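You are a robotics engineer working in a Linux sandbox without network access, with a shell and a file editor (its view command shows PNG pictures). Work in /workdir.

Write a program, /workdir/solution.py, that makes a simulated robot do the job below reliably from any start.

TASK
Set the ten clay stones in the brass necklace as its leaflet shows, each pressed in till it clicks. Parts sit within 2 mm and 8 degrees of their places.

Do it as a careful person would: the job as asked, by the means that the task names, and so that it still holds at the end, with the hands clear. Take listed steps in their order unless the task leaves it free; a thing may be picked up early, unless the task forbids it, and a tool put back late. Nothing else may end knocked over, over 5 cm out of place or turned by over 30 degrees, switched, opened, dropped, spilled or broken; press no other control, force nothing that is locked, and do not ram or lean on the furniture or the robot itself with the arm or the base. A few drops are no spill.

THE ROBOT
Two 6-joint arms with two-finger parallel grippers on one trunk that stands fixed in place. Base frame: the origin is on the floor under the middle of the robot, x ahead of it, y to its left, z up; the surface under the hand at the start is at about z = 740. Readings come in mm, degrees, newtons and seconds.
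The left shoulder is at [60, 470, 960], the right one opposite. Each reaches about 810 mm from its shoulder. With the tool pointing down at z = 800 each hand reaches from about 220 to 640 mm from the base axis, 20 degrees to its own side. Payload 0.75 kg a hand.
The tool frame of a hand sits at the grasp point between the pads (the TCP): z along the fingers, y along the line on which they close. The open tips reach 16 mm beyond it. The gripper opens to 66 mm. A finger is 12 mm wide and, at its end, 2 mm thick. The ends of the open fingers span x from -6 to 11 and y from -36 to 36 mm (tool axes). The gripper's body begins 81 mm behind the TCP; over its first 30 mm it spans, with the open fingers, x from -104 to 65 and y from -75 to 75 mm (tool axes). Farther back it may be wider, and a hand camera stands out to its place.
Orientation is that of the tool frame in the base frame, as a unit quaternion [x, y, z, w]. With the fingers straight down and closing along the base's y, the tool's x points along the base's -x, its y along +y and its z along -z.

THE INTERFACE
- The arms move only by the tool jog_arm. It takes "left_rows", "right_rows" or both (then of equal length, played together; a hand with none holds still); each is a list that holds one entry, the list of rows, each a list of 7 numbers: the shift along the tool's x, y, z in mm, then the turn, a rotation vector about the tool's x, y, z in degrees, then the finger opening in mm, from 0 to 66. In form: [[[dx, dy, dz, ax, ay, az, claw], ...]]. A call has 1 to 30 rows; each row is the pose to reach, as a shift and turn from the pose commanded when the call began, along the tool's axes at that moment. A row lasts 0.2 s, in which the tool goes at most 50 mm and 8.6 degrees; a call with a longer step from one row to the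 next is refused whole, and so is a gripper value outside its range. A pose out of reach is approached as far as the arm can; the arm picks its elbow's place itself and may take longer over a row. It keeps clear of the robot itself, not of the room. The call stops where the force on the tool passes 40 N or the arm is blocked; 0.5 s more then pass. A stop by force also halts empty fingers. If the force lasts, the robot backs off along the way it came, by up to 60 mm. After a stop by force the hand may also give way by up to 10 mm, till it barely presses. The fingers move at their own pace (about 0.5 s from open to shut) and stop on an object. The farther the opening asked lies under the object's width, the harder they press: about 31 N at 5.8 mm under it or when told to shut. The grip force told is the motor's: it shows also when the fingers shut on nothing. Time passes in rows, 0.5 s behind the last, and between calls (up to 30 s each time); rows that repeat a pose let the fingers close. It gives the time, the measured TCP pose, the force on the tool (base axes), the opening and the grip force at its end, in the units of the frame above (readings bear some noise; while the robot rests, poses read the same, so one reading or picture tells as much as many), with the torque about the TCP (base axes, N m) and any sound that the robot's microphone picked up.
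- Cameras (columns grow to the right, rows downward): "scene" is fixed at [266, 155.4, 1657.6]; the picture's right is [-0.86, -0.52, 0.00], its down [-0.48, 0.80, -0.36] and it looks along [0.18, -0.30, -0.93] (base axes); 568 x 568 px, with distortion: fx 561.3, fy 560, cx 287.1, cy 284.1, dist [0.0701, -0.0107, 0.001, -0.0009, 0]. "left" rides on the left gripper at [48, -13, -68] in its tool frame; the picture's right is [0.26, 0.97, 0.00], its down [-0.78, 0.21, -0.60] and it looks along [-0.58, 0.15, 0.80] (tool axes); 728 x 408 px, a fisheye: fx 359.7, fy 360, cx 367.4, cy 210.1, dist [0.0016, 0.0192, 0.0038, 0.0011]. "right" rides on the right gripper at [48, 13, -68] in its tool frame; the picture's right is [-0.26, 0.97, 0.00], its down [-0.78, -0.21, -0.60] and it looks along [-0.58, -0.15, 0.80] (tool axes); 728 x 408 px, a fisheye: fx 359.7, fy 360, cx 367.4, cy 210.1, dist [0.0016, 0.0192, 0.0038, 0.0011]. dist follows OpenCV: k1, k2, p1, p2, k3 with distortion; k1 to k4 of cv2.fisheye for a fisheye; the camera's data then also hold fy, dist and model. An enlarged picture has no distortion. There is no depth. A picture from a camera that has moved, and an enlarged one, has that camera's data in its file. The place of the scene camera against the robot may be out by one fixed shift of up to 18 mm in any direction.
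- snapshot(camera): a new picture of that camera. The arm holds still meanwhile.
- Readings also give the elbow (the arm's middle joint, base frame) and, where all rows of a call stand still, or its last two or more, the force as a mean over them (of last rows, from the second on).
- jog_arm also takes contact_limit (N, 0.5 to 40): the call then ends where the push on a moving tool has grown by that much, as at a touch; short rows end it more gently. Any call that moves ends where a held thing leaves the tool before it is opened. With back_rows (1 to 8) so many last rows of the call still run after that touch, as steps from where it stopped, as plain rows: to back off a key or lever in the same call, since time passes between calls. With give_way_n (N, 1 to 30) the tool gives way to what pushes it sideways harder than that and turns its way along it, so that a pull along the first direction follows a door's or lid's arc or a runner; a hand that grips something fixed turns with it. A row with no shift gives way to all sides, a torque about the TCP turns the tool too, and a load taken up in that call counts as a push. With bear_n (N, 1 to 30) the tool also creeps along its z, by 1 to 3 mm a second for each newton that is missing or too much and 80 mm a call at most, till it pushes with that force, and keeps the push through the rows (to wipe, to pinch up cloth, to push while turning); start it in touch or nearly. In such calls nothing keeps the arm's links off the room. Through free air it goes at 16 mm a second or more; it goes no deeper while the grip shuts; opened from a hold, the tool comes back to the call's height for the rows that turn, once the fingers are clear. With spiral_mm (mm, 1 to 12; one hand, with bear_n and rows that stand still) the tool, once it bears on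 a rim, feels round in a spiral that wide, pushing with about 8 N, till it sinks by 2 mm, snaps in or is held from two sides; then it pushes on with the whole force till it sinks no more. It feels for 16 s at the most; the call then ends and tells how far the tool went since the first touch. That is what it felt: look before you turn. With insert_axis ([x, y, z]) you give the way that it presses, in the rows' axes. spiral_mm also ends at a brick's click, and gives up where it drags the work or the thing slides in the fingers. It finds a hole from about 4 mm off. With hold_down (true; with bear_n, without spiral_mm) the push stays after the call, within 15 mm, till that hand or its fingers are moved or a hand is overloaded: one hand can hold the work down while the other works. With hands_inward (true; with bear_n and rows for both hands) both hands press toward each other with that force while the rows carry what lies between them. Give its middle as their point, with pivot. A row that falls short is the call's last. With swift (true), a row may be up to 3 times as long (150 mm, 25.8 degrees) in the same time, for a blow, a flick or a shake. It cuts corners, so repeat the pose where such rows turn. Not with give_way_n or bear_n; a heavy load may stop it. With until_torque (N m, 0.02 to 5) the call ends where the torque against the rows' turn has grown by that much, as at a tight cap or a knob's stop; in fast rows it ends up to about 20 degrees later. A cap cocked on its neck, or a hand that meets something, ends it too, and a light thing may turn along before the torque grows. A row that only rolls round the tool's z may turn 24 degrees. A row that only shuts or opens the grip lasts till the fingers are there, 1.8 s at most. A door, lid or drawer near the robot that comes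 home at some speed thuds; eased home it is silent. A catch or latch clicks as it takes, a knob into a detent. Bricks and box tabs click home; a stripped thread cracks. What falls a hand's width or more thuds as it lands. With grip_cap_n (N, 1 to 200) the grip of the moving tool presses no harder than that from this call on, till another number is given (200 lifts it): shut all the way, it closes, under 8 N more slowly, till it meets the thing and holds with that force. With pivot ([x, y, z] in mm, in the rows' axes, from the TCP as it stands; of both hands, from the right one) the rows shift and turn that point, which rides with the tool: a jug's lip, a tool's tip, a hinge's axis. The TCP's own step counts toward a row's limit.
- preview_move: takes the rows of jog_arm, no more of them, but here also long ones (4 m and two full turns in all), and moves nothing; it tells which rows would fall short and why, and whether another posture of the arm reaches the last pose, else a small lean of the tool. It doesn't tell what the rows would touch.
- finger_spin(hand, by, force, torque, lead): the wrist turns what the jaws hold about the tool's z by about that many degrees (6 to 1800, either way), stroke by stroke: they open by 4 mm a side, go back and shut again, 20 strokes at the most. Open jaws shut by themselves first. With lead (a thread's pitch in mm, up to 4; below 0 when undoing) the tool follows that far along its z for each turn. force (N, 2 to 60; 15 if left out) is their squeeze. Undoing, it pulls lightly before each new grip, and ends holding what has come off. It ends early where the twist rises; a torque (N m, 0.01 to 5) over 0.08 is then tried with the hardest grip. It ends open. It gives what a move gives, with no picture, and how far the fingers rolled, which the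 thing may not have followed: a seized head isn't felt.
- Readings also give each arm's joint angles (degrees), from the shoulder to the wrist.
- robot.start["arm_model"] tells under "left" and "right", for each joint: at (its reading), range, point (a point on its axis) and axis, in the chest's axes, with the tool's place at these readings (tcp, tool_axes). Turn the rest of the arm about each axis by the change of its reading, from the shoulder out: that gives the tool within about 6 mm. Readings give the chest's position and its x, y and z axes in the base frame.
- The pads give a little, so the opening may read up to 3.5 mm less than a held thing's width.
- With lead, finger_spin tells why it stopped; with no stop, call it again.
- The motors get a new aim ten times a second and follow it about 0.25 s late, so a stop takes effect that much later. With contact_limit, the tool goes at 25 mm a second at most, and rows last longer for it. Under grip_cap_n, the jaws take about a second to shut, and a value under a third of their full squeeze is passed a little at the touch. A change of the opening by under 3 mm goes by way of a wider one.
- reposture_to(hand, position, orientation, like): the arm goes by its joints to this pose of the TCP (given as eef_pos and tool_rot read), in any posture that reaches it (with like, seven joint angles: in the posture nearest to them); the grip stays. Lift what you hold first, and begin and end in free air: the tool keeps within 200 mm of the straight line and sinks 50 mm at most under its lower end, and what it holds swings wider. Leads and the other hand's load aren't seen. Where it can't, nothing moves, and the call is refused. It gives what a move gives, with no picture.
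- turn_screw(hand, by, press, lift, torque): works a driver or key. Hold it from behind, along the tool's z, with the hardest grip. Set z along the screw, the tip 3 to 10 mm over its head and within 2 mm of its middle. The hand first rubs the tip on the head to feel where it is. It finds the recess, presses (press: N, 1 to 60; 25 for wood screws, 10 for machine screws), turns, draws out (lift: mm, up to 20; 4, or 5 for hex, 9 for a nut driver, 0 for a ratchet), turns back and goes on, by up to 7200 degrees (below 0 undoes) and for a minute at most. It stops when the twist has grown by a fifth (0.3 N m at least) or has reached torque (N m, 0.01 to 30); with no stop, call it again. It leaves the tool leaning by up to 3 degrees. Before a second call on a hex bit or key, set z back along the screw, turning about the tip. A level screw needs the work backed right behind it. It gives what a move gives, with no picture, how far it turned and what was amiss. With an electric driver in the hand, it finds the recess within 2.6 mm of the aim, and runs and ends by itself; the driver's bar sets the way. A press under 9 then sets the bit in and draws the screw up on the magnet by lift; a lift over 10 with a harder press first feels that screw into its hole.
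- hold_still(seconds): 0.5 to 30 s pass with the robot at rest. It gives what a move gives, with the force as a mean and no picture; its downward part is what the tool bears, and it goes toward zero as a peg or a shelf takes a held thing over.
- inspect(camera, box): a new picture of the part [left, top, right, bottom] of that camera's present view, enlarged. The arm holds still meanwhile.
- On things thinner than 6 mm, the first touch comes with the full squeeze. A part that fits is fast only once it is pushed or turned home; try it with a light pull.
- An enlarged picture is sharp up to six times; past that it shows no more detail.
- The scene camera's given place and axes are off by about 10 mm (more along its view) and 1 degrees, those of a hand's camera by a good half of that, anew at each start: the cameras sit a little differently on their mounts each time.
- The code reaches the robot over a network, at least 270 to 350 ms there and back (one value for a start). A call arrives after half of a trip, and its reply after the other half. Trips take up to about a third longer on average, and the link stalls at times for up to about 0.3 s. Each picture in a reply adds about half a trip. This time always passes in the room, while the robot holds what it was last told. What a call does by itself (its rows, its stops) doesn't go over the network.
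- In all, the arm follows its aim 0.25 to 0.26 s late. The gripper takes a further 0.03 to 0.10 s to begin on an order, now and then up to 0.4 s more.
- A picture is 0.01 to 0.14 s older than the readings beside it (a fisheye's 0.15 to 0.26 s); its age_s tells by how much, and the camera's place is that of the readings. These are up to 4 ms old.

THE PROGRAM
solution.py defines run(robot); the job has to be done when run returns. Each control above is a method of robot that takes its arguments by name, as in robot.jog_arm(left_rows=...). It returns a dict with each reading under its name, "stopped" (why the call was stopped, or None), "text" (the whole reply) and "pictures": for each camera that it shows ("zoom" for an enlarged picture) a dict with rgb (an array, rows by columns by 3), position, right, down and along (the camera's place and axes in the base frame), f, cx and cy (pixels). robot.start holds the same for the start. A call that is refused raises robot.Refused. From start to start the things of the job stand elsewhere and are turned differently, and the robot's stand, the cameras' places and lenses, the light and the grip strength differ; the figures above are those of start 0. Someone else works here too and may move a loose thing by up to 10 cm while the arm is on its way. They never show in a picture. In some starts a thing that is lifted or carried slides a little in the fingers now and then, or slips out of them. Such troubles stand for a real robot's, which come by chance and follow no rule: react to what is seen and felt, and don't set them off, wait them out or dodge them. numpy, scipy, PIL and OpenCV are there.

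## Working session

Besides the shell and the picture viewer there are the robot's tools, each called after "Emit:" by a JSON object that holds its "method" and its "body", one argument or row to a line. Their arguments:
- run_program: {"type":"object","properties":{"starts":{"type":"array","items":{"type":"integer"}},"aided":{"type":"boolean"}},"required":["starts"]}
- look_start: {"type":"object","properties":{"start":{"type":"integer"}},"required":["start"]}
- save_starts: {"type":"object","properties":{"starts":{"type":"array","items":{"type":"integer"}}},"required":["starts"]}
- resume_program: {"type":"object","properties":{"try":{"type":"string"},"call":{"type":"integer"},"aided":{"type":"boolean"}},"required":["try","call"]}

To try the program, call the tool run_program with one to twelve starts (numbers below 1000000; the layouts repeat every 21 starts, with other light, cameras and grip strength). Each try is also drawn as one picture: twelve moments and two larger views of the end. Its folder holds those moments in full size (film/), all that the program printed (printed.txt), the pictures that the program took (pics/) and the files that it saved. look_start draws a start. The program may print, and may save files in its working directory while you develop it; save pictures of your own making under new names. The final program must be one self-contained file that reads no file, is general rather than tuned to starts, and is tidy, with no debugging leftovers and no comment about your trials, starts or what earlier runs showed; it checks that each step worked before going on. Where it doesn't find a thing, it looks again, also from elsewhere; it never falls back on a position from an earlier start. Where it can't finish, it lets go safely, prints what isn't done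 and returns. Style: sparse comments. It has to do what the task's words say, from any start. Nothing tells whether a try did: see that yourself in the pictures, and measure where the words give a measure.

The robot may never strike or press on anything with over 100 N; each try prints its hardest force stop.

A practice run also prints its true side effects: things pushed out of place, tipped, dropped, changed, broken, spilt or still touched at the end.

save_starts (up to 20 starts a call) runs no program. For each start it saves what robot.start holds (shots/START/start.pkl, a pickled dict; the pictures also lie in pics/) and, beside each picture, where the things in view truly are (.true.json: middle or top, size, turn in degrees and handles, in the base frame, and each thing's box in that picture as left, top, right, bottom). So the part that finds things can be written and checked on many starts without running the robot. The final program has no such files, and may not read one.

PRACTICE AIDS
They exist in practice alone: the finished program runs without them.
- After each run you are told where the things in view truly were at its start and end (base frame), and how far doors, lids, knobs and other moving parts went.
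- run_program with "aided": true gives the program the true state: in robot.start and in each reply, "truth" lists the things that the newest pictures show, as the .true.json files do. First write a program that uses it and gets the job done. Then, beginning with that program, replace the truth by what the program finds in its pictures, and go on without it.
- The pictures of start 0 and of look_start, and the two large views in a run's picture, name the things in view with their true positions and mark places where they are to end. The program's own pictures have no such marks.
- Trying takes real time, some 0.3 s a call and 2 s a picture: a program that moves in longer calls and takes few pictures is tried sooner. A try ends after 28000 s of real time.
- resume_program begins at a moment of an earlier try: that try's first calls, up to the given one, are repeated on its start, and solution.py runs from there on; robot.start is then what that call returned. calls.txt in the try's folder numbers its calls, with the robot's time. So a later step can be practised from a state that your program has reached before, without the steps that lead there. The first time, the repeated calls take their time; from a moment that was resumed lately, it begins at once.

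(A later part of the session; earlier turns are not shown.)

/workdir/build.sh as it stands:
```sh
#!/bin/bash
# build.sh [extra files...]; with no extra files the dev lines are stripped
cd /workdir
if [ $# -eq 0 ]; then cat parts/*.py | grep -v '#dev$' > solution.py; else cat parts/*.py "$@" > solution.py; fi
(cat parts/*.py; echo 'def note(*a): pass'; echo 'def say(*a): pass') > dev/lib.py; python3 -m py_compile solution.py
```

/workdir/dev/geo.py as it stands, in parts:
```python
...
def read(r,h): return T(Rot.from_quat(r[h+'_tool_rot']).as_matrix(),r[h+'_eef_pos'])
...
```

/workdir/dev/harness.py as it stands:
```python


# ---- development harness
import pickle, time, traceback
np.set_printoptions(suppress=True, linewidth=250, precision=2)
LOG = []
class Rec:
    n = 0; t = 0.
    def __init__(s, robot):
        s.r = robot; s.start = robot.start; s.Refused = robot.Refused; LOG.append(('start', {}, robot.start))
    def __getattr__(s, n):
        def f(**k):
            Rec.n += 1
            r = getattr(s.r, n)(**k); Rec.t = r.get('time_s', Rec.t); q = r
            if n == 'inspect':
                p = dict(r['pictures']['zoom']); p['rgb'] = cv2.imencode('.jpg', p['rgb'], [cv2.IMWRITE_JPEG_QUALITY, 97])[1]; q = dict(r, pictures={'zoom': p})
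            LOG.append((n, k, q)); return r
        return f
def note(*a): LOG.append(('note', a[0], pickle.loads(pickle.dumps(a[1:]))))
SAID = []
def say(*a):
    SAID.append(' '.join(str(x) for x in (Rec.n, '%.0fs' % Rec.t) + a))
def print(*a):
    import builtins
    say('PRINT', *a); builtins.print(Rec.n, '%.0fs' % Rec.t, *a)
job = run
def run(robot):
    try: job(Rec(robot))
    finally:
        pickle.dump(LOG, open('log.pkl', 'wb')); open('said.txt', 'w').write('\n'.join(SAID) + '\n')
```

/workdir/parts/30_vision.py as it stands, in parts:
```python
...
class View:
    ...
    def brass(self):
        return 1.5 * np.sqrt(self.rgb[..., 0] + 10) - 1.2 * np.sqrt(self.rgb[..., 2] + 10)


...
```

```bash
cd /workdir; sed -n 150,400p runs/011_start4/said.txt | cut -c1-220; tail -40 runs/011_start4/printed.txt | cut -c1-250
```

```text
231 344s seated (43, np.float64(1.0), array([-0.16, -0.01,  1.76, -0.94, -1.03, -1.09])) neck 69 0.99 [-0.01  0.04 -0.12  0.01 -0.    0.03]
232 346s    !! snap None
233 347s press 8 [-5.3, 8.5, 13.7] [0.77 0.43 1.8 ]
235 349s seated (45, np.float64(0.98), array([-0.07,  0.57, -1.84, -0.03,  0.04, -0.24])) neck 69 0.99 [-0.14  0.5  -0.03  0.01 -0.    0.11]
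235 349s SOUNDS 5 ['snap']
235 349s hop yellow round 7 left cost 2.8 261 -24 72 7
237 355s stones [('yello', 487.1, 230.3, 741.1, 4.0)]
239 357s pick 120 1.0 [-0.19  0.05  0.07 -0.22  0.   -4.21] miss [-0.26 -1.07 -1.12 -1.46 -0.31 -3.96] h 1.1
241 359s pick 120 1.0 [-0.12 -0.29 -0.17 -0.24 -0.01 -1.82] miss [-0.43 -1.26 -0.06  1.09 -0.02  1.84] h 0.2
242 361s width 13.4 14.99942884596257
245 368s held (64, np.float64(1.0), array([ 0.09,  0.51,  0.62, -0.86,  0.05, -0.12]))
245 368s rel [ 0.8  -0.24 24.2  -1.36 -0.27 -0.15] neck 60 0.87 [ 0.22 -0.32 -0.08 -0.01 -0.05  0.17]
247 370s held (57, np.float64(0.89), array([ 0.04, -0.11, -0.06, -0.12, -0.06,  0.09]))
247 370s rel [-1.01 -0.24  7.89 -1.3   0.22  0.32] neck 51 0.77 [-0.1  -0.09  0.02  0.02 -0.06 -0.01]
249 372s held (48, np.float64(0.75), array([ 0.05, -0.27, -0.16,  0.11,  0.68,  0.13]))
249 372s rel [ 0.42  0.64  5.91 -0.95 -0.39  0.04] neck 49 0.67 [-0.09 -0.21  0.09  0.04 -0.07 -0.02]
251 374s held (50, np.float64(0.82), array([ 0.22,  0.19, -1.35,  7.71,  3.27, -0.6 ]))
251 374s rel [ 0.14 -1.49  3.13  6.51  3.33 -0.  ] neck 54 0.73 [-0.07  0.06 -0.1   0.07 -0.08 -0.23]
253 376s rel [-2.86  0.47  8.02  1.31  0.32 -1.67] neck 45 0.71 [-0.14 -0.14  0.05  0.02 -0.08  0.21]
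255 378s held (49, np.float64(0.71), array([-0.26,  0.92, -0.63, -0.58, -0.71,  0.07]))
255 378s rel [-0.79  0.68  7.8   0.37 -0.51 -0.49] neck 46 0.74 [-0.05 -0.27 -0.15  0.01 -0.07  0.2 ]
257 380s held (53, np.float64(0.78), array([ 0.03,  0.09,  0.06, -0.06, -0.36,  0.02]))
257 380s rel [ 0.82  0.82  7.98  0.29 -0.44  0.39] neck 50 0.79 [ 0.04 -0.11  0.16  0.03 -0.08  0.19]
259 381s held (57, np.float64(0.89), array([-0.14,  1.27,  1.8 , -5.82, -1.67,  0.02]))
259 381s rel [-0.83  1.8  10.41 -5.62 -1.84  0.09] neck 49 0.77 [ 0.03 -0.16  0.07  0.03 -0.08  0.16]
261 383s rel [-3.02  0.9   5.85 -1.59  0.53 -0.23] neck 47 0.81 [-0.22 -0.09  0.02  0.02 -0.06  0.13]
263 385s rel [ 0.42  0.73  2.84 -0.95 -0.51  1.01] neck 37 0.73 [-0.03 -0.38  0.07  0.01 -0.01  0.  ]
267 391s PRINT Trying again: the setting was not seen.
269 394s hop yellow round 8 right cost 0.6 27 -12 0 8
273 405s stones [('yello', 537.5, -198.6, 739.7, 4.6)]
275 407s pick 120 1.0 [-0.24  0.03  0.73  0.02 -0.1   0.12] miss [0.81 1.23 0.62 0.29 0.52 0.08] h -0.8
276 409s width 13.3 14.99942884596257
278 412s held (62, np.float64(1.0), array([-0.91, -0.44,  0.53, -0.02, -0.24, -0.03]))
278 412s rel [-1.86  0.75 19.64 -0.67 -0.02  0.66] neck 68 0.97 [-0.51 -0.89 -0.03 -0.02 -0.02 -0.61]
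280 414s held (62, np.float64(1.0), array([-0.11, -0.03,  0.14,  0.02, -0.17,  0.05]))
280 414s rel [ 0.38  0.73  6.5  -0.9  -0.26 -0.12] neck 71 0.88 [-0.48 -0.01  0.   -0.06 -0.03  0.13]
282 416s held (62, np.float64(1.0), array([-0.08, -0.02,  0.12,  0.11, -0.07,  0.03]))
282 416s rel [-1.28 -0.56  6.29 -1.22  0.19 -0.45] neck 75 0.94 [-0.09 -0.28  0.22 -0.06 -0.02  0.09]
284 417s held (62, np.float64(1.0), array([-0.06, -0.02,  0.09, -0.07, -0.06,  0.04]))
284 417s rel [ 0.05 -0.7   6.25 -1.15 -0.01  0.02] neck 77 0.96 [ 0.13 -0.17 -0.06 -0.04 -0.02  0.04]
286 419s rel [-0.4   0.42  3.66 -0.64 -0.15 -0.78] neck 66 0.77 [ 0.46  0.26  0.05 -0.03 -0.05  0.58]
290 424s PRINT Trying again: the setting was not seen.
292 427s hop purple teardrop 9 left cost 3.7 342 -24 0 9
297 440s stones [('purpl', 610.1, 170.8, 740.0, 36.8)]
297 440s hop purple teardrop 9 left cost 3.1 342 -24 0 9
299 443s stones [('purpl', 610.4, 171.0, 739.9, 36.8)]
301 445s pick 120 1.0 [-0.53  0.33  0.55 -0.04 -0.11 -0.13] miss [-2.9  -0.88 -3.9   0.16 -0.33 -0.24] h 4.7
303 447s pick 119 0.99 [-0.7   0.25  0.43 -0.01 -0.1  -0.02] miss [-0.91 -1.74 -0.95  0.3  -0.   -0.16] h 1.2
305 449s pick 119 0.99 [-0.62  0.2   0.47 -0.04 -0.1  -0.07] miss [ 0.86  0.63  1.18 -0.55  0.4   0.07] h -1.4
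307 450s pick 119 0.99 [-0.66  0.14  0.5  -0.02 -0.1  -0.08] miss [-2.81 -2.21 -1.71 -0.02  0.1  -0.12] h 2.7
309 452s pick 119 0.99 [-0.58  0.47  0.53 -0.03 -0.08 -0.11] miss [-2.35 -1.16 -0.66 -0.2   0.14 -0.04] h 1.6
310 454s PRINT Trying again: the fingers did not get round the purple teardrop stone.
312 458s hop purple teardrop 9 left cost 3.1 342 -24 0 9
314 460s stones [('purpl', 610.0, 171.0, 740.1, 36.6)]
316 462s pick 120 1.0 [-0.42 -0.02  0.24  0.   -0.09  0.14] miss [-1.18  0.17 -2.09  0.    0.09 -0.06] h 2.4
318 464s pick 119 0.99 [-0.42  0.23  0.3  -0.03 -0.08  0.14] miss [-0.17  0.11  0.02  0.04  0.06 -0.14] h 0.1
319 466s width 21.2 22.999124230475942
321 470s held (73, np.float64(0.95), array([ 0.16,  0.03,  0.79,  0.08, -0.13,  0.06]))
321 470s rel [ 2.33  2.35 27.77  0.6  -0.61 -0.56] neck 62 1.0 [ 0.61 -0.02  0.25 -0.02 -0.02  0.58]
323 472s held (73, np.float64(0.95), array([-0.11, -0.02,  0.11, -0.16, -0.04, -0.07]))
323 472s rel [ 1.2   0.14 10.95 -0.2  -0.31 -0.1 ] neck 40 1.0 [ 0.2  -0.08 -0.08 -0.02  0.    0.02]
325 474s held (73, np.float64(0.95), array([-0.08, -0.  ,  0.1 , -0.1 , -0.15, -0.1 ]))
327 479s necklace left (176, np.float64(0.76)) [491.61 -38.78  -0.05]
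329 483s rel [ 1.08  0.83 23.71  0.25 -0.26  0.07] neck 58 0.98 [-0.6   0.31  0.25  0.   -0.03 -0.07]
331 485s held (73, np.float64(0.94), array([-0.11,  0.01,  0.03, -0.12, -0.12,  0.04]))
333 491s necklace left None [490.89 -38.12  -1.25]
335 495s necklace left (77, np.float64(0.79)) [490.89 -38.12  -1.25]
337 499s necklace left (96, np.float64(0.63)) [490.89 -38.12  -1.25]
339 504s necklace left None [490.89 -38.12  -1.25]
342 511s necklace left (155, np.float64(0.86)) [490.89 -38.12  -1.25]
345 518s rel [ 0.1   0.22 23.69  0.31  0.14  0.03] neck 55 0.98 [ 0.33  0.64  0.   -0.   -0.02 -0.  ]
347 520s held (74, np.float64(0.95), array([-0.27,  0.05, -0.09, -0.28, -0.03,  0.16]))
349 526s necklace left (107, np.float64(0.59)) [490.55 -38.14  -1.27]
351 530s necklace left (74, np.float64(0.97)) [490.55 -38.14  -1.27]
353 534s necklace left (150, np.float64(0.85)) [490.55 -38.14  -1.27]
355 540s rel [-0.25  2.26 19.31  0.95  0.27  0.55] neck 44 1.0 [-0.77  0.84 -0.09 -0.01 -0.01 -0.24]
357 542s held (75, np.float64(0.95), array([-0.42,  0.08, -0.11, -0.13,  0.18,  0.25]))
357 542s rel [-0.28 -0.93  9.7   0.07  0.06  0.02] neck 38 1.0 [-0.31  0.31  0.18 -0.01  0.02 -0.1 ]
359 543s held (75, np.float64(0.95), array([-0.44,  0.08, -0.1 , -0.15,  0.19,  0.27]))
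361 549s necklace left None [490.99 -38.18  -1.3 ]
363 553s necklace left (81, np.float64(0.79)) [490.99 -38.18  -1.3 ]
365 558s necklace left (96, np.float64(0.72)) [490.99 -38.18  -1.3 ]
367 562s necklace left (93, np.float64(0.85)) [490.99 -38.18  -1.3 ]
370 570s necklace left (149, np.float64(0.89)) [490.99 -38.18  -1.3 ]
373 576s rel [ 0.41  1.68 23.64  0.53  0.01 -0.1 ] neck 55 1.0 [-0.01  0.39  0.32 -0.01 -0.01  0.11]
375 578s held (75, np.float64(0.96), array([-0.57,  0.14, -0.25, -0.25,  0.19,  0.37]))
377 584s necklace left (186, np.float64(0.77)) [490.74 -38.31  -1.3 ]
379 588s rel [ 1.25 -0.71 24.66 -0.08  0.14  0.58] neck 59 1.0 [-0.71  0.38  0.11  0.01 -0.03 -0.01]
381 590s PRINT Trying again: the setting was not seen.
383 594s hop purple teardrop 9 left cost 3.0 342 -24 0 9
385 598s stones []
385 598s PRINT Trying again: the purple teardrop stone is not where it was.
389 606s stones []
391 609s stones []
393 611s stones []
395 615s stones []
397 618s stones [('yello', 437.9, 311.4, 739.9, 0.7)]
399 621s stones []
401 626s stones []
403 629s stones []
406 638s stones [('purpl', 401.8, -34.1, 750.8, -1.7)]
406 638s hop purple teardrop 9 right cost 0.1 18 0 0 9
408 642s stones [('purpl', 401.5, -34.5, 753.3, -1.8)]
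410 644s pick 120 1.0 [ 0.22 -0.1   0.09 -0.   -0.04  0.  ] miss [ 0.25 -1.48 -1.82  0.14 -0.11 -0.05] h 1.8
412 646s pick 120 1.0 [ 0.46 -0.1   0.06 -0.01 -0.05 -0.03] miss [-0.52 -0.76 -0.17 -0.14 -0.31 -0.08] h 0.2
413 648s width 21.3 22.999124230475942
415 650s held (72, np.float64(0.95), array([ 0.05, -0.07,  0.49, -0.01,  0.12,  0.38]))
415 650s rel [ 0.06 -1.31 25.46 -0.01  0.04  0.14] neck 37 1.0 [-0.43 -1.38 -0.1  -0.01 -0.    0.39]
417 652s held (75, np.float64(0.99), array([-0.04, -0.  ,  0.07,  0.04,  0.05,  0.09]))
419 656s necklace right None [490.26 -38.14  -1.95]
421 660s necklace right (148, np.float64(0.73)) [490.26 -38.14  -1.95]
423 665s rel [ 1.12 -2.73 23.9  -0.33  0.01  0.04] neck 38 1.0 [ 0.66  0.04 -0.18 -0.01 -0.01 -0.02]
425 667s held (75, np.float64(0.99), array([0.  , 0.02, 0.02, 0.07, 0.07, 0.01]))
427 672s necklace right None [489.59 -37.34  -1.18]
429 676s necklace right None [489.59 -37.34  -1.18]
431 680s necklace right (90, np.float64(0.65)) [489.59 -37.34  -1.18]
434 687s necklace right (170, np.float64(0.8)) [489.59 -37.34  -1.18]
436 693s rel [-0.39 -2.36 22.37 -0.24  0.19 -0.23] neck 34 1.0 [ 0.44  0.1  -0.12 -0.   -0.   -0.03]
438 695s held (75, np.float64(1.0), array([-0.02,  0.08,  0.02,  0.02,  0.13,  0.13]))
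440 700s necklace right None [489.72 -37.64  -1.34]
442 704s necklace right (114, np.float64(0.66)) [489.72 -37.64  -1.34]
444 709s necklace right (111, np.float64(0.58)) [489.72 -37.64  -1.34]
447 716s necklace right (187, np.float64(0.89)) [489.72 -37.64  -1.34]
450 722s rel [ 0.36 -0.73 23.24  0.12 -0.21 -0.08] neck 37 0.97 [ 0.44  0.19 -0.16 -0.   -0.01 -0.06]
452 724s held (75, np.float64(1.0), array([ 0.01,  0.1 , -0.03,  0.01,  0.16,  0.18]))
454 729s necklace right None [489.72 -37.57  -1.34]
456 733s necklace right (125, np.float64(0.72)) [489.72 -37.57  -1.34]
458 738s rel [ 1.11 -2.9  23.67 -0.15 -0.09  0.03] neck 37 0.97 [ 0.77 -0.23 -0.04 -0.01  0.    0.06]
460 740s held (75, np.float64(1.0), array([ 0.05,  0.11, -0.07,  0.06,  0.14,  0.19]))
462 744s necklace right None [489.94 -37.09  -1.22]
464 749s necklace right (123, np.float64(0.65)) [489.94 -37.09  -1.22]
466 753s rel [ 1.18  1.55 26.82  0.08 -0.33 -0.19] neck 41 1.0 [ 0.2  -0.19 -0.27 -0.   -0.01  0.05]
468 755s held (75, np.float64(1.0), array([ 0.06,  0.14, -0.05,  0.05,  0.26,  0.17]))
470 760s necklace right None [489.76 -37.05  -1.26]
472 764s necklace right None [489.76 -37.05  -1.26]
474 769s necklace right (94, np.float64(0.56)) [489.76 -37.05  -1.26]
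476 774s necklace right (172, np.float64(0.81)) [489.76 -37.05  -1.26]
479 781s rel [-1.02 -1.83 23.94 -0.12 -0.21  0.06] neck 35 1.0 [ 0.67  0.1   0.05 -0.    0.01 -0.03]
481 783s held (75, np.float64(1.0), array([ 0.08,  0.13, -0.11,  0.06,  0.33,  0.34]))
483 788s necklace right None [489.81 -37.21  -1.37]
485 792s necklace right (159, np.float64(0.75)) [489.81 -37.21  -1.37]
487 796s rel [-1.04 -1.8  24.92 -0.15 -0.11 -0.19] neck 35 1.0 [ 0.22 -0.1  -0.15 -0.   -0.01  0.03]
489 798s PRINT Trying again: the setting was not seen.
491 802s hop purple teardrop 9 right cost 0.1 18 0 0 9
493 804s stones []
493 804s PRINT Trying again: the purple teardrop stone is not where it was.
497 811s stones [('purpl', 402.6, -34.1, 753.2, -1.1)]
497 811s hop purple teardrop 9 right cost 0.1 18 0 0 9
499 814s stones []
499 814s PRINT Trying again: the purple teardrop stone is not where it was.
503 824s PRINT Not set: purple teardrop
34 72s Trying again: the large daisy stone is not where it was.
267 391s Trying again: the setting was not seen.
290 424s Trying again: the setting was not seen.
310 454s Trying again: the fingers did not get round the purple teardrop stone.
381 590s Trying again: the setting was not seen.
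385 598s Trying again: the purple teardrop stone is not where it was.
489 798s Trying again: the setting was not seen.
493 804s Trying again: the purple teardrop stone is not where it was.
499 814s Trying again: the purple teardrop stone is not where it was.
503 824s Not set: purple teardrop
```

View /workdir/runs/011_start4/film.png

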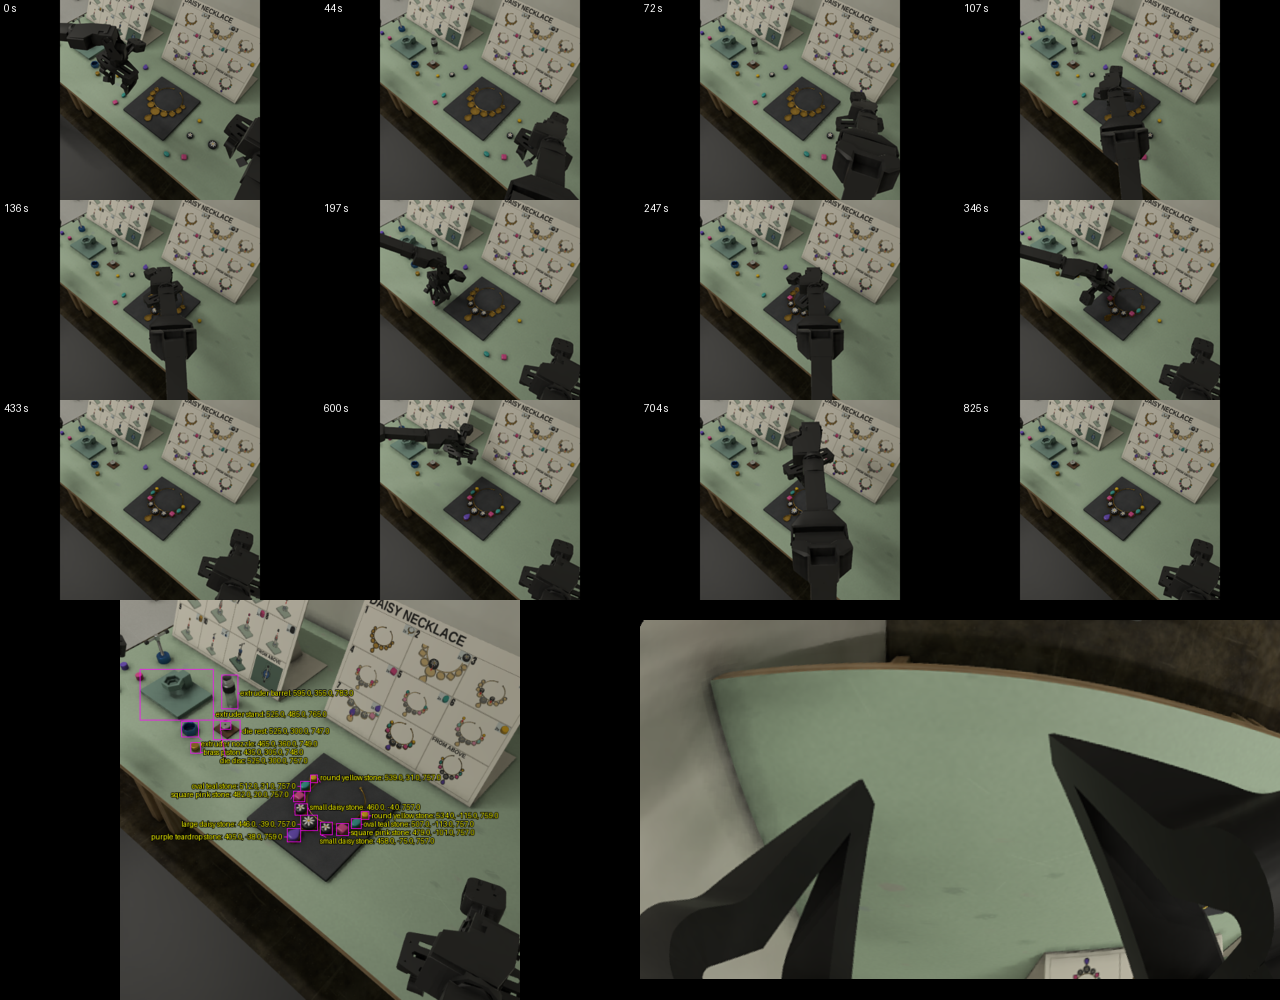

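```bash
cd /workdir; python3 - <<'E'
import re
p='parts/30_vision.py'; s=open(p).read()
s=s.replace("""        return 1.5 * np.sqrt(self.rgb[..., 0] + 10) - 1.2 * np.sqrt(self.rgb[..., 2] + 10)
""","""        return 5 * np.tanh(0.375 * (np.sqrt(self.rgb[..., 0] + 10) - np.sqrt(self.rgb[..., 2] + 10)))
""")
open(p,'w').write(s)
E
./build.sh dev/harness.py; cd dev; python3 t24.py 49 110 171 253 286 325 359 417 267 | cut -c1-200
```

```text
8 0 old 609 0.94 [ 1.33 -1.97 -3.25  1.   -0.41  0.25] new 485 0.88 [ 0.77 -1.69 -1.32  0.52  0.09  0.12] 0.01
10 0 old 599 0.95 [-0.38  0.23  1.   -0.04 -0.02  0.05] new 522 0.87 [-0.37  0.33  1.51 -0.17  0.14 -0.07] 0.01
12 0 old 480 0.92 [-1.04  0.05  0.   -0.01  0.   -0.01] new 480 0.89 [-1.05  0.21  0.53 -0.08  0.08  0.13] 0.01
24 0 old 585 0.9 [-0.94  1.24 -2.08 -2.76 -2.83  0.65] new 381 0.61 [-1.31  0.82 -0.13 -0.56 -0.19  1.16] 0.01
26 0 old 457 0.93 [-0.86  0.58 -0.01  0.09 -0.13  0.02] new 444 0.81 [-0.87  0.57  0.95  0.03  0.14 -0.  ] 0.01
28 0 old 623 0.97 [-1.42  1.07  0.26 -0.02 -0.04 -0.  ] new 475 0.7 [-1.51  1.13  1.29 -0.18  0.18  0.12] 0.01
45 0 old 242 0.93 [-0.23 -0.45  0.27 -0.03 -0.11 -0.02] new 227 0.79 [-0.11 -0.56  0.3   0.12  0.   -0.13] 0.01
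47 0 old 207 0.89 [-0.05 -0.27  0.32 -0.05 -0.07 -0.02] new 192 0.8 [-0.11 -0.49  0.55 -0.    0.02 -0.15] 0.01
49 0 old 197 0.89 [-0.08 -0.03  0.2  -0.05 -0.06 -0.03] new 158 0.71 [ 0.09 -0.21 -0.08 -0.01  0.03 -0.21] 0.01
51 0 old 199 0.88 [-0.02 -0.23  0.24 -0.03 -0.08 -0.02] new 162 0.76 [ 0.07 -0.49  0.1  -0.05  0.04 -0.24] 0.01
53 0 old 193 0.87 [-0.07 -0.16 -0.1  -0.03 -0.04 -0.02] new 165 0.77 [-0.03 -0.39 -0.15 -0.06  0.06 -0.2 ] 0.01
55 0 old 179 0.81 [-0.15  0.13  0.38 -0.02 -0.05 -0.01] new 159 0.76 [-0.15 -0.08  0.45 -0.02  0.03 -0.15] 0.01
57 0 old 183 0.84 [ 0.12  0.04  0.44 -0.01 -0.04 -0.01] new 159 0.77 [ 0.16 -0.24  0.36 -0.09  0.06 -0.22] 0.01
61 0 old 225 0.93 [-0.26  0.15  0.04 -0.02  0.02  0.02] new 201 0.87 [-0.34  0.24  0.18  0.01  0.2   0.09] 0.01
65 0 old 253 0.95 [ 0.03 -0.13  0.28 -0.    0.05  0.05] new 228 0.84 [-0.08 -0.05  0.53 -0.01  0.24  0.13] 0.01
74 1 old 143 0.91 [ 0.13 -0.29  0.23 -0.07 -0.06 -0.03] new 123 0.61 [ 0.53 -0.3  -0.35 -0.15 -0.13 -0.16] 0.01
76 1 old 109 0.9 [-0.08  0.13  0.29 -0.07 -0.04 -0.06] new 98 0.73 [-0.19  0.13  0.73 -0.01 -0.09  0.01] 0.01
78 1 old 116 0.93 [-0.03  0.01  0.25 -0.07 -0.02 -0.06] new 113 0.77 [-0.09 -0.02  0.58 -0.08 -0.12 -0.03] 0.01
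80 1 old 113 0.91 [-0.15  0.05  0.32 -0.06 -0.03 -0.04] new 106 0.78 [-0.13 -0.02  0.65 -0.13 -0.11 -0.19] 0.01
82 1 old 117 0.92 [ 0.09  0.02  0.25 -0.07 -0.02 -0.06] new 101 0.73 [ 0.06 -0.03  0.54 -0.07 -0.09 -0.1 ] 0.01
84 1 old 103 0.87 [ 0.09 -0.33  0.1  -0.05 -0.01 -0.06] new 101 0.77 [-0.07 -0.36  0.54 -0.01 -0.1   0.01] 0.01
86 1 old 92 0.84 [ 0.02 -0.   -0.01 -0.06 -0.01 -0.03] new 93 0.75 [-0.22 -0.03  0.59 -0.01 -0.05 -0.02] 0.01
90 1 old 160 0.87 [-0.13  0.1   0.21 -0.1  -0.01  0.01] new 180 0.7 [-0.13  0.11  0.38 -0.09 -0.07  0.12] 0.01
94 1 old 198 0.92 [-0.12 -0.37  0.02 -0.06  0.03 -0.03] new 218 0.7 [-0.13 -0.35  0.22 -0.07 -0.06  0.1 ] 0.01
106 2 old 170 0.96 [ 0.35  0.19  0.57 -0.02  0.03 -0.06] new 168 0.82 [ 0.45  0.25  0.42  0.08 -0.13  0.05] 0.01
108 2 old 137 0.84 [ 0.09  0.02  0.52 -0.01  0.01 -0.  ] new 142 0.87 [ 0.18  0.01  0.28 -0.03 -0.15  0.05] 0.01
110 2 old 121 0.88 [-0.25  0.02  0.55 -0.01  0.03 -0.04] new 133 0.88 [-0.17  0.01  0.38 -0.06 -0.17  0.01] 0.01
112 2 old 133 0.82 [ 0.07 -0.26  0.44  0.01  0.   -0.  ] new 140 0.83 [ 0.16 -0.24  0.27 -0.06 -0.15  0.04] 0.01
114 2 old 146 0.85 [0.06 0.06 0.48 0.   0.   0.  ] new 145 0.81 [ 0.2   0.1   0.26 -0.05 -0.13  0.09] 0.01
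116 2 old 144 0.84 [-0.01  0.04  0.2   0.02 -0.01  0.  ] new 145 0.83 [ 0.08  0.06  0.02 -0.02 -0.17  0.06] 0.01
118 2 old 120 0.77 [ 0.07  0.12  0.47 -0.    0.04 -0.02] new 136 0.86 [ 0.15  0.08  0.27 -0.05 -0.16  0.03] 0.01
122 2 old 147 0.9 [ 0.01 -0.32  0.21  0.06  0.07 -0.08] new 250 0.89 [ 0.07 -0.37  0.24 -0.13 -0.09 -0.1 ] 0.01
126 2 old 174 0.91 [ 0.08  0.16 -0.04  0.08  0.08  0.  ] new 297 0.92 [ 0.14  0.14  0.07 -0.1  -0.09 -0.01] 0.01
134 3 old 120 0.82 [ 0.28 -1.35  0.52 -0.05  0.09  0.05] new 195 0.73 [ 0.45 -1.4   0.58 -0.02 -0.02  0.08] 0.01
136 3 old 100 0.81 [ 0.04  0.05  0.31  0.   -0.08  0.05] new 153 0.71 [ 0.1  -0.08  0.11 -0.06  0.08 -0.12] 0.01
138 3 old 88 0.79 [-0.03 -0.2   0.25 -0.01 -0.04 -0.11] new 142 0.69 [ 0.02 -0.35  0.12 -0.06  0.07 -0.32] 0.01
140 3 old 87 0.78 [ 0.15  0.09  0.17 -0.   -0.02 -0.16] new 143 0.69 [ 0.24 -0.04  0.01 -0.07  0.08 -0.33] 0.01
144 3 old 170 0.86 [ 0.01 -0.36  0.13 -0.08  0.07 -0.12] new 228 0.71 [ 0.16 -0.33  0.27 -0.04  0.04 -0.09] 0.01
148 3 old 188 0.88 [-0.21  0.26  0.22 -0.06  0.05  0.03] new 244 0.72 [-0.09  0.31  0.37  0.01  0.04  0.04] 0.01
161 4 old 116 0.97 [ 0.32 -0.08 -0.01 -0.02 -0.    0.01] new 105 0.85 [ 0.23 -0.1   0.29 -0.01 -0.04  0.08] 0.02
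163 4 old 93 0.99 [ 0.16  0.28 -0.14 -0.04 -0.02 -0.06] new 68 0.81 [-0.03  0.16  0.31  0.02 -0.01  0.1 ] 0.01
165 4 old 101 0.98 [-0.02  0.21 -0.01 -0.05 -0.01 -0.08] new 71 0.73 [-0.19  0.3   0.05  0.08  0.    0.12] 0.01
167 4 old 97 0.98 [ 0.03 -0.04  0.01 -0.05 -0.03 -0.08] new 64 0.74 [-0.17 -0.17  0.47  0.02 -0.02  0.07] 0.01
169 4 old 98 0.99 [ 0.1   0.18 -0.1  -0.05 -0.01 -0.05] new 64 0.74 [-0.16  0.18  0.11  0.05  0.    0.18] 0.01
171 4 old 88 0.97 [ 0.28  0.08 -0.23 -0.04 -0.04 -0.04] new 63 0.78 [-0.02 -0.07  0.26  0.02 -0.    0.17] 0.01
173 4 old 88 0.98 [ 0.31  0.06 -0.19 -0.04 -0.03 -0.03] new 59 0.73 [ 0.03 -0.1   0.27  0.03 -0.    0.2 ] 0.01
175 4 old 88 0.97 [ 0.27  0.11 -0.24 -0.05 -0.03 -0.06] new 65 0.79 [-0.   -0.06  0.3   0.05 -0.01  0.12] 0.01
179 4 old 156 0.93 [-0.96 -0.22  0.09 -0.06 -0.02 -0.48] new 153 0.72 [-1.04 -0.14  0.1  -0.06 -0.09 -0.38] 0.02
183 4 old 182 0.93 [-0.09  0.29 -0.1  -0.04 -0.04 -0.03] new 193 0.72 [-0.26  0.28  0.09 -0.08 -0.01  0.18] 0.02
191 5 old 89 0.99 [ 0.02 -0.35 -0.21 -0.    0.   -0.01] new 98 0.8 [ 0.18 -0.22  0.22 -0.04  0.02 -0.15] 0.02
193 5 old 76 0.96 [-0.31 -0.01 -0.31  0.01  0.03 -0.04] new 89 0.74 [-0.23  0.01  0.16 -0.02  0.06 -0.08] 0.02
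195 5 old 73 0.9 [ 0.02 -0.19 -0.38  0.01  0.04 -0.03] new 88 0.72 [ 0.15 -0.23  0.21 -0.03  0.05 -0.08] 0.02
197 5 old 72 0.9 [-0.2   0.11 -0.23 -0.01  0.03 -0.02] new 83 0.71 [-0.07  0.09  0.4  -0.03  0.05 -0.06] 0.02
199 5 old 67 0.88 [ 0.27  0.09 -0.13 -0.01  0.04 -0.03] new 88 0.76 [ 0.41 -0.05  0.57 -0.01 -0.03 -0.02] 0.02
203 5 old 76 0.95 [ 0.18  0.09 -0.06 -0.    0.01  0.02] new 86 0.79 [ 0.37  0.39 -0.03 -0.03 -0.01 -0.25] 0.02
207 5 old 82 0.95 [-0.07 -0.29 -0.14  0.01  0.   -0.11] new 89 0.72 [ 0.14 -0.05 -0.06 -0.11 -0.06 -0.38] 0.02
219 6 old 66 0.92 [-0.33 -1.04 -0.26 -0.01  0.    0.06] new 104 0.83 [-0.5  -1.04 -0.05  0.    0.02 -0.15] 0.02
221 6 old 58 0.92 [ 0.22 -0.15 -0.14  0.01  0.    0.06] new 83 0.81 [ 0.03 -0.07  0.34  0.03 -0.03 -0.05] 0.02
223 6 old 66 0.94 [ 0.13 -0.06 -0.1   0.01  0.01 -0.  ] new 85 0.81 [ 0.06 -0.04  0.31  0.01 -0.04 -0.05] 0.02
225 6 old 62 0.98 [-0.04 -0.1   0.01  0.01 -0.01  0.04] new 76 0.75 [-0.24 -0.06  0.35  0.02 -0.01 -0.1 ] 0.02
227 6 old 58 0.95 [ 0.22 -0.07 -0.06  0.01 -0.02  0.08] new 79 0.78 [ 0.01  0.02  0.48  0.02  0.02 -0.04] 0.02
231 6 old 69 0.99 [-0.01  0.04 -0.12  0.01 -0.    0.03] new 86 0.79 [ 0.27 -0.24  0.17  0.01 -0.02  0.21] 0.02
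235 6 old 69 0.99 [-0.14  0.5  -0.03  0.01 -0.    0.11] new 101 0.83 [ 0.27  0.17  0.25  0.02 -0.03  0.36] 0.02
245 7 old 60 0.87 [ 0.22 -0.32 -0.08 -0.01 -0.05  0.17] new 124 0.88 [-0.6  -0.05  0.65  0.11  0.03 -0.09] 0.02
247 7 old 51 0.77 [-0.1  -0.09  0.02  0.02 -0.06 -0.01] new 113 0.84 [-0.66  0.1   0.47  0.11 -0.03 -0.2 ] 0.02
249 7 old 49 0.67 [-0.09 -0.21  0.09  0.04 -0.07 -0.02] new 120 0.84 [-0.58 -0.03  0.58  0.1   0.01 -0.18] 0.02
251 7 old 54 0.73 [-0.07  0.06 -0.1   0.07 -0.08 -0.23] new 117 0.81 [-0.36  0.17  0.4   0.1   0.02 -0.27] 0.02
253 7 old 45 0.71 [-0.14 -0.14  0.05  0.02 -0.08  0.21] new 127 0.8 [-0.76  0.05  0.65  0.08  0.08  0.04] 0.02
255 7 old 46 0.74 [-0.05 -0.27 -0.15  0.01 -0.07  0.2 ] new 117 0.8 [-0.7  -0.07  0.47  0.07  0.09  0.01] 0.02
257 7 old 50 0.79 [ 0.04 -0.11  0.16  0.03 -0.08  0.19] new 115 0.78 [-0.54  0.07  0.8   0.05  0.1   0.03] 0.02
259 7 old 49 0.77 [ 0.03 -0.16  0.07  0.03 -0.08  0.16] new 120 0.81 [-0.76  0.09  0.56  0.19  0.14 -0.15] 0.02
261 7 old 47 0.81 [-0.22 -0.09  0.02  0.02 -0.06  0.13] new 117 0.81 [-0.69  0.07  0.55  0.06  0.05  0.01] 0.02
263 7 old 37 0.73 [-0.03 -0.38  0.07  0.01 -0.01  0.  ] new 115 0.8 [-0.57 -0.2   0.73  0.04  0.07 -0.13] 0.02
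267 7 old 6 0.15 [-1.48 -1.58 -0.03 -0.01  0.    0.39] new 116 0.82 [-1.5  -1.67  0.57  0.05  0.03 -0.72] 0.02
278 8 old 68 0.97 [-0.51 -0.89 -0.03 -0.02 -0.02 -0.61] new 143 0.86 [-0.77 -0.95  0.36 -0.08  0.01 -0.48] 0.02
280 8 old 71 0.88 [-0.48 -0.01  0.   -0.06 -0.03  0.13] new 145 0.88 [-0.4   0.01  0.22 -0.12 -0.01  0.04] 0.02
282 8 old 75 0.94 [-0.09 -0.28  0.22 -0.06 -0.02  0.09] new 154 0.91 [-0.03 -0.25  0.49 -0.12  0.04 -0.  ] 0.02
284 8 old 77 0.96 [ 0.13 -0.17 -0.06 -0.04 -0.02  0.04] new 152 0.89 [ 0.19 -0.15  0.14 -0.13  0.03 -0.04] 0.02
286 8 old 66 0.77 [ 0.46  0.26  0.05 -0.03 -0.05  0.58] new 149 0.87 [ 0.54  0.3   0.24 -0.13  0.01  0.48] 0.02
290 8 old 21 0.37 [-0.94  0.31 -0.15  0.01  0.    0.32] new 118 0.79 [ 0.05  0.24  0.53 -0.08  0.05  0.66] 0.02
321 9 old 62 1.0 [ 0.61 -0.02  0.25 -0.02 -0.02  0.58] new 99 0.89 [ 0.34  0.11  0.36 -0.12  0.1   0.67] 0.03
323 9 old 40 1.0 [ 0.2  -0.08 -0.08 -0.02  0.    0.02] new 107 0.91 [-0.37 -0.01  0.36 -0.01  0.04  0.07] 0.02
325 9 old 13 0.41 [-0.    0.1   0.08 -0.    0.01 -0.03] new 98 0.89 [-0.55  0.22  0.49  0.02 -0.02  0.  ] 0.02
327 9 old 176 0.76 [-1.98  0.48 -0.86 -0.05  0.12 -1.14] new 671 0.95 [-1.92  0.42 -0.32 -0.03  0.08 -1.14] 0.03
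329 9 old 58 0.98 [-0.6   0.31  0.25  0.   -0.03 -0.07] new 119 0.6 [-1.02  0.35  0.55 -0.19  0.09 -0.02] 0.02
331 9 old 16 0.64 [ 0.25  0.26  0.17 -0.01  0.02 -0.08] new 100 0.92 [-0.87  0.58  0.26  0.   -0.01  0.03] 0.02
333 9 old 108 0.55 [-1.24 -2.43 -0.07 -0.01 -0.   -1.46] new 681 0.93 [-1.21 -0.6  -0.49 -0.04  0.04 -0.01] 0.03
335 9 old 77 0.79 [-1.17 -0.58  0.51 -0.    0.   -0.19] new 467 0.78 [-0.58 -0.45 -0.88  0.03  0.12  0.08] 0.03
337 9 old 96 0.63 [-0.92 -0.35 -1.58 -0.07  0.01  0.44] new 598 0.93 [-0.97 -0.56 -0.44 -0.1   0.09  0.07] 0.03
339 9 old 82 0.39 [ 0.37  2.93 -1.61 -0.09  0.1   1.91] new 584 0.87 [ 0.19  0.18 -0.4   0.    0.    0.04] 0.03
342 9 old 155 0.86 [-1.87 -1.7  -0.94  0.02 -0.08  0.01] new 635 0.87 [-1.75 -1.54 -0.51 -0.07 -0.09  0.04] 0.03
345 9 old 55 0.98 [ 0.33  0.64  0.   -0.   -0.02 -0.  ] new 122 0.63 [-0.05  0.7   0.29 -0.18  0.08  0.06] 0.03
347 9 old 15 0.56 [ 0.97  0.17  0.07 -0.    0.01 -0.05] new 103 0.94 [-0.38  0.5   0.42  0.02 -0.01 -0.01] 0.02
349 9 old 107 0.59 [-0.8  -2.27  0.11 -0.01  0.03 -1.42] new 635 0.94 [-0.82 -0.38 -0.19 -0.04  0.12  0.06] 0.03
351 9 old 74 0.97 [-0.76 -0.04  0.71 -0.    0.    0.09] new 418 0.72 [-0.1  -0.4  -0.81  0.01  0.12  0.04] 0.03
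353 9 old 150 0.85 [-2.05 -0.97 -1.17 -0.04  0.02  0.02] new 593 0.87 [-2.08 -0.81 -0.14 -0.16  0.03 -0.07] 0.03
355 9 old 44 1.0 [-0.77  0.84 -0.09 -0.01 -0.01 -0.24] new 120 0.71 [-1.22  1.33  0.31 -0.05  0.04  0.1 ] 0.02
357 9 old 38 1.0 [-0.31  0.31  0.18 -0.01  0.02 -0.1 ] new 109 0.89 [-0.86  0.57  0.62  0.    0.03  0.04] 0.02
359 9 old 21 0.57 [ 0.88  0.04  0.05 -0.01  0.   -0.01] new 109 0.92 [-0.77  0.31  0.65  0.01 -0.01  0.07] 0.02
361 9 old 107 0.54 [-1.28 -2.35 -0.1  -0.02  0.02 -1.35] new 638 0.93 [-1.35 -0.53 -0.16 -0.09  0.1  -0.  ] 0.03
363 9 old 81 0.79 [-1.28 -0.56  1.04 -0.    0.01 -0.16] new 460 0.76 [-0.69 -0.52 -0.32  0.03  0.12  0.02] 0.03
365 9 old 96 0.72 [-0.89 -0.86 -0.98 -0.05 -0.01  0.01] new 594 0.91 [-0.95 -0.68 -0.17 -0.11  0.03 -0.02] 0.03
367 9 old 93 0.85 [-0.08 -0.52  0.01 -0.    0.01 -0.1 ] new 554 0.84 [ 0.09 -0.27 -0.31 -0.01  0.05  0.07] 0.03
370 9 old 149 0.89 [-1.59 -1.77 -0.28  0.03 -0.1  -0.03] new 668 0.9 [-1.46 -1.74 -0.16 -0.06 -0.08 -0.01] 0.03
373 9 old 55 1.0 [-0.01  0.39  0.32 -0.01 -0.01  0.11] new 122 0.63 [-0.38  0.38  0.63 -0.19  0.03  0.16] 0.03
375 9 old 8 0.5 [ 1.05  0.    0.13 -0.    0.01 -0.  ] new 101 0.94 [-0.25  0.41  0.29  0.02 -0.01 -0.01] 0.03
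377 9 old 186 0.77 [-2.07  0.52 -0.54 -0.03  0.11 -0.78] new 686 0.94 [-1.97  0.42 -0.1  -0.02  0.04 -0.8 ] 0.03
379 9 old 59 1.0 [-0.71  0.38  0.11  0.01 -0.03 -0.01] new 122 0.6 [-1.14  0.45  0.43 -0.2   0.1   0.07] 0.03
381 9 old 17 0.49 [-0.01  0.14  0.1   0.    0.01 -0.04] new 108 0.9 [-0.55  0.24  0.54  0.02 -0.03 -0.02] 0.02
415 9 old 37 1.0 [-0.43 -1.38 -0.1  -0.01 -0.    0.39] new 119 0.93 [-0.39 -0.85 -0.07 -0.03  0.02  0.75] 0.03
417 9 old 15 0.71 [ 0.59 -0.46 -0.05  0.   -0.01  0.14] new 120 0.95 [-0.26  0.36 -0.12 -0.02 -0.02  0.71] 0.02
419 9 old 95 0.49 [-1.19  1.95  2.46  0.03  0.05  2.42] new 647 0.86 [-0.74  0.55 -0.44  0.17  0.01  0.76] 0.03
```

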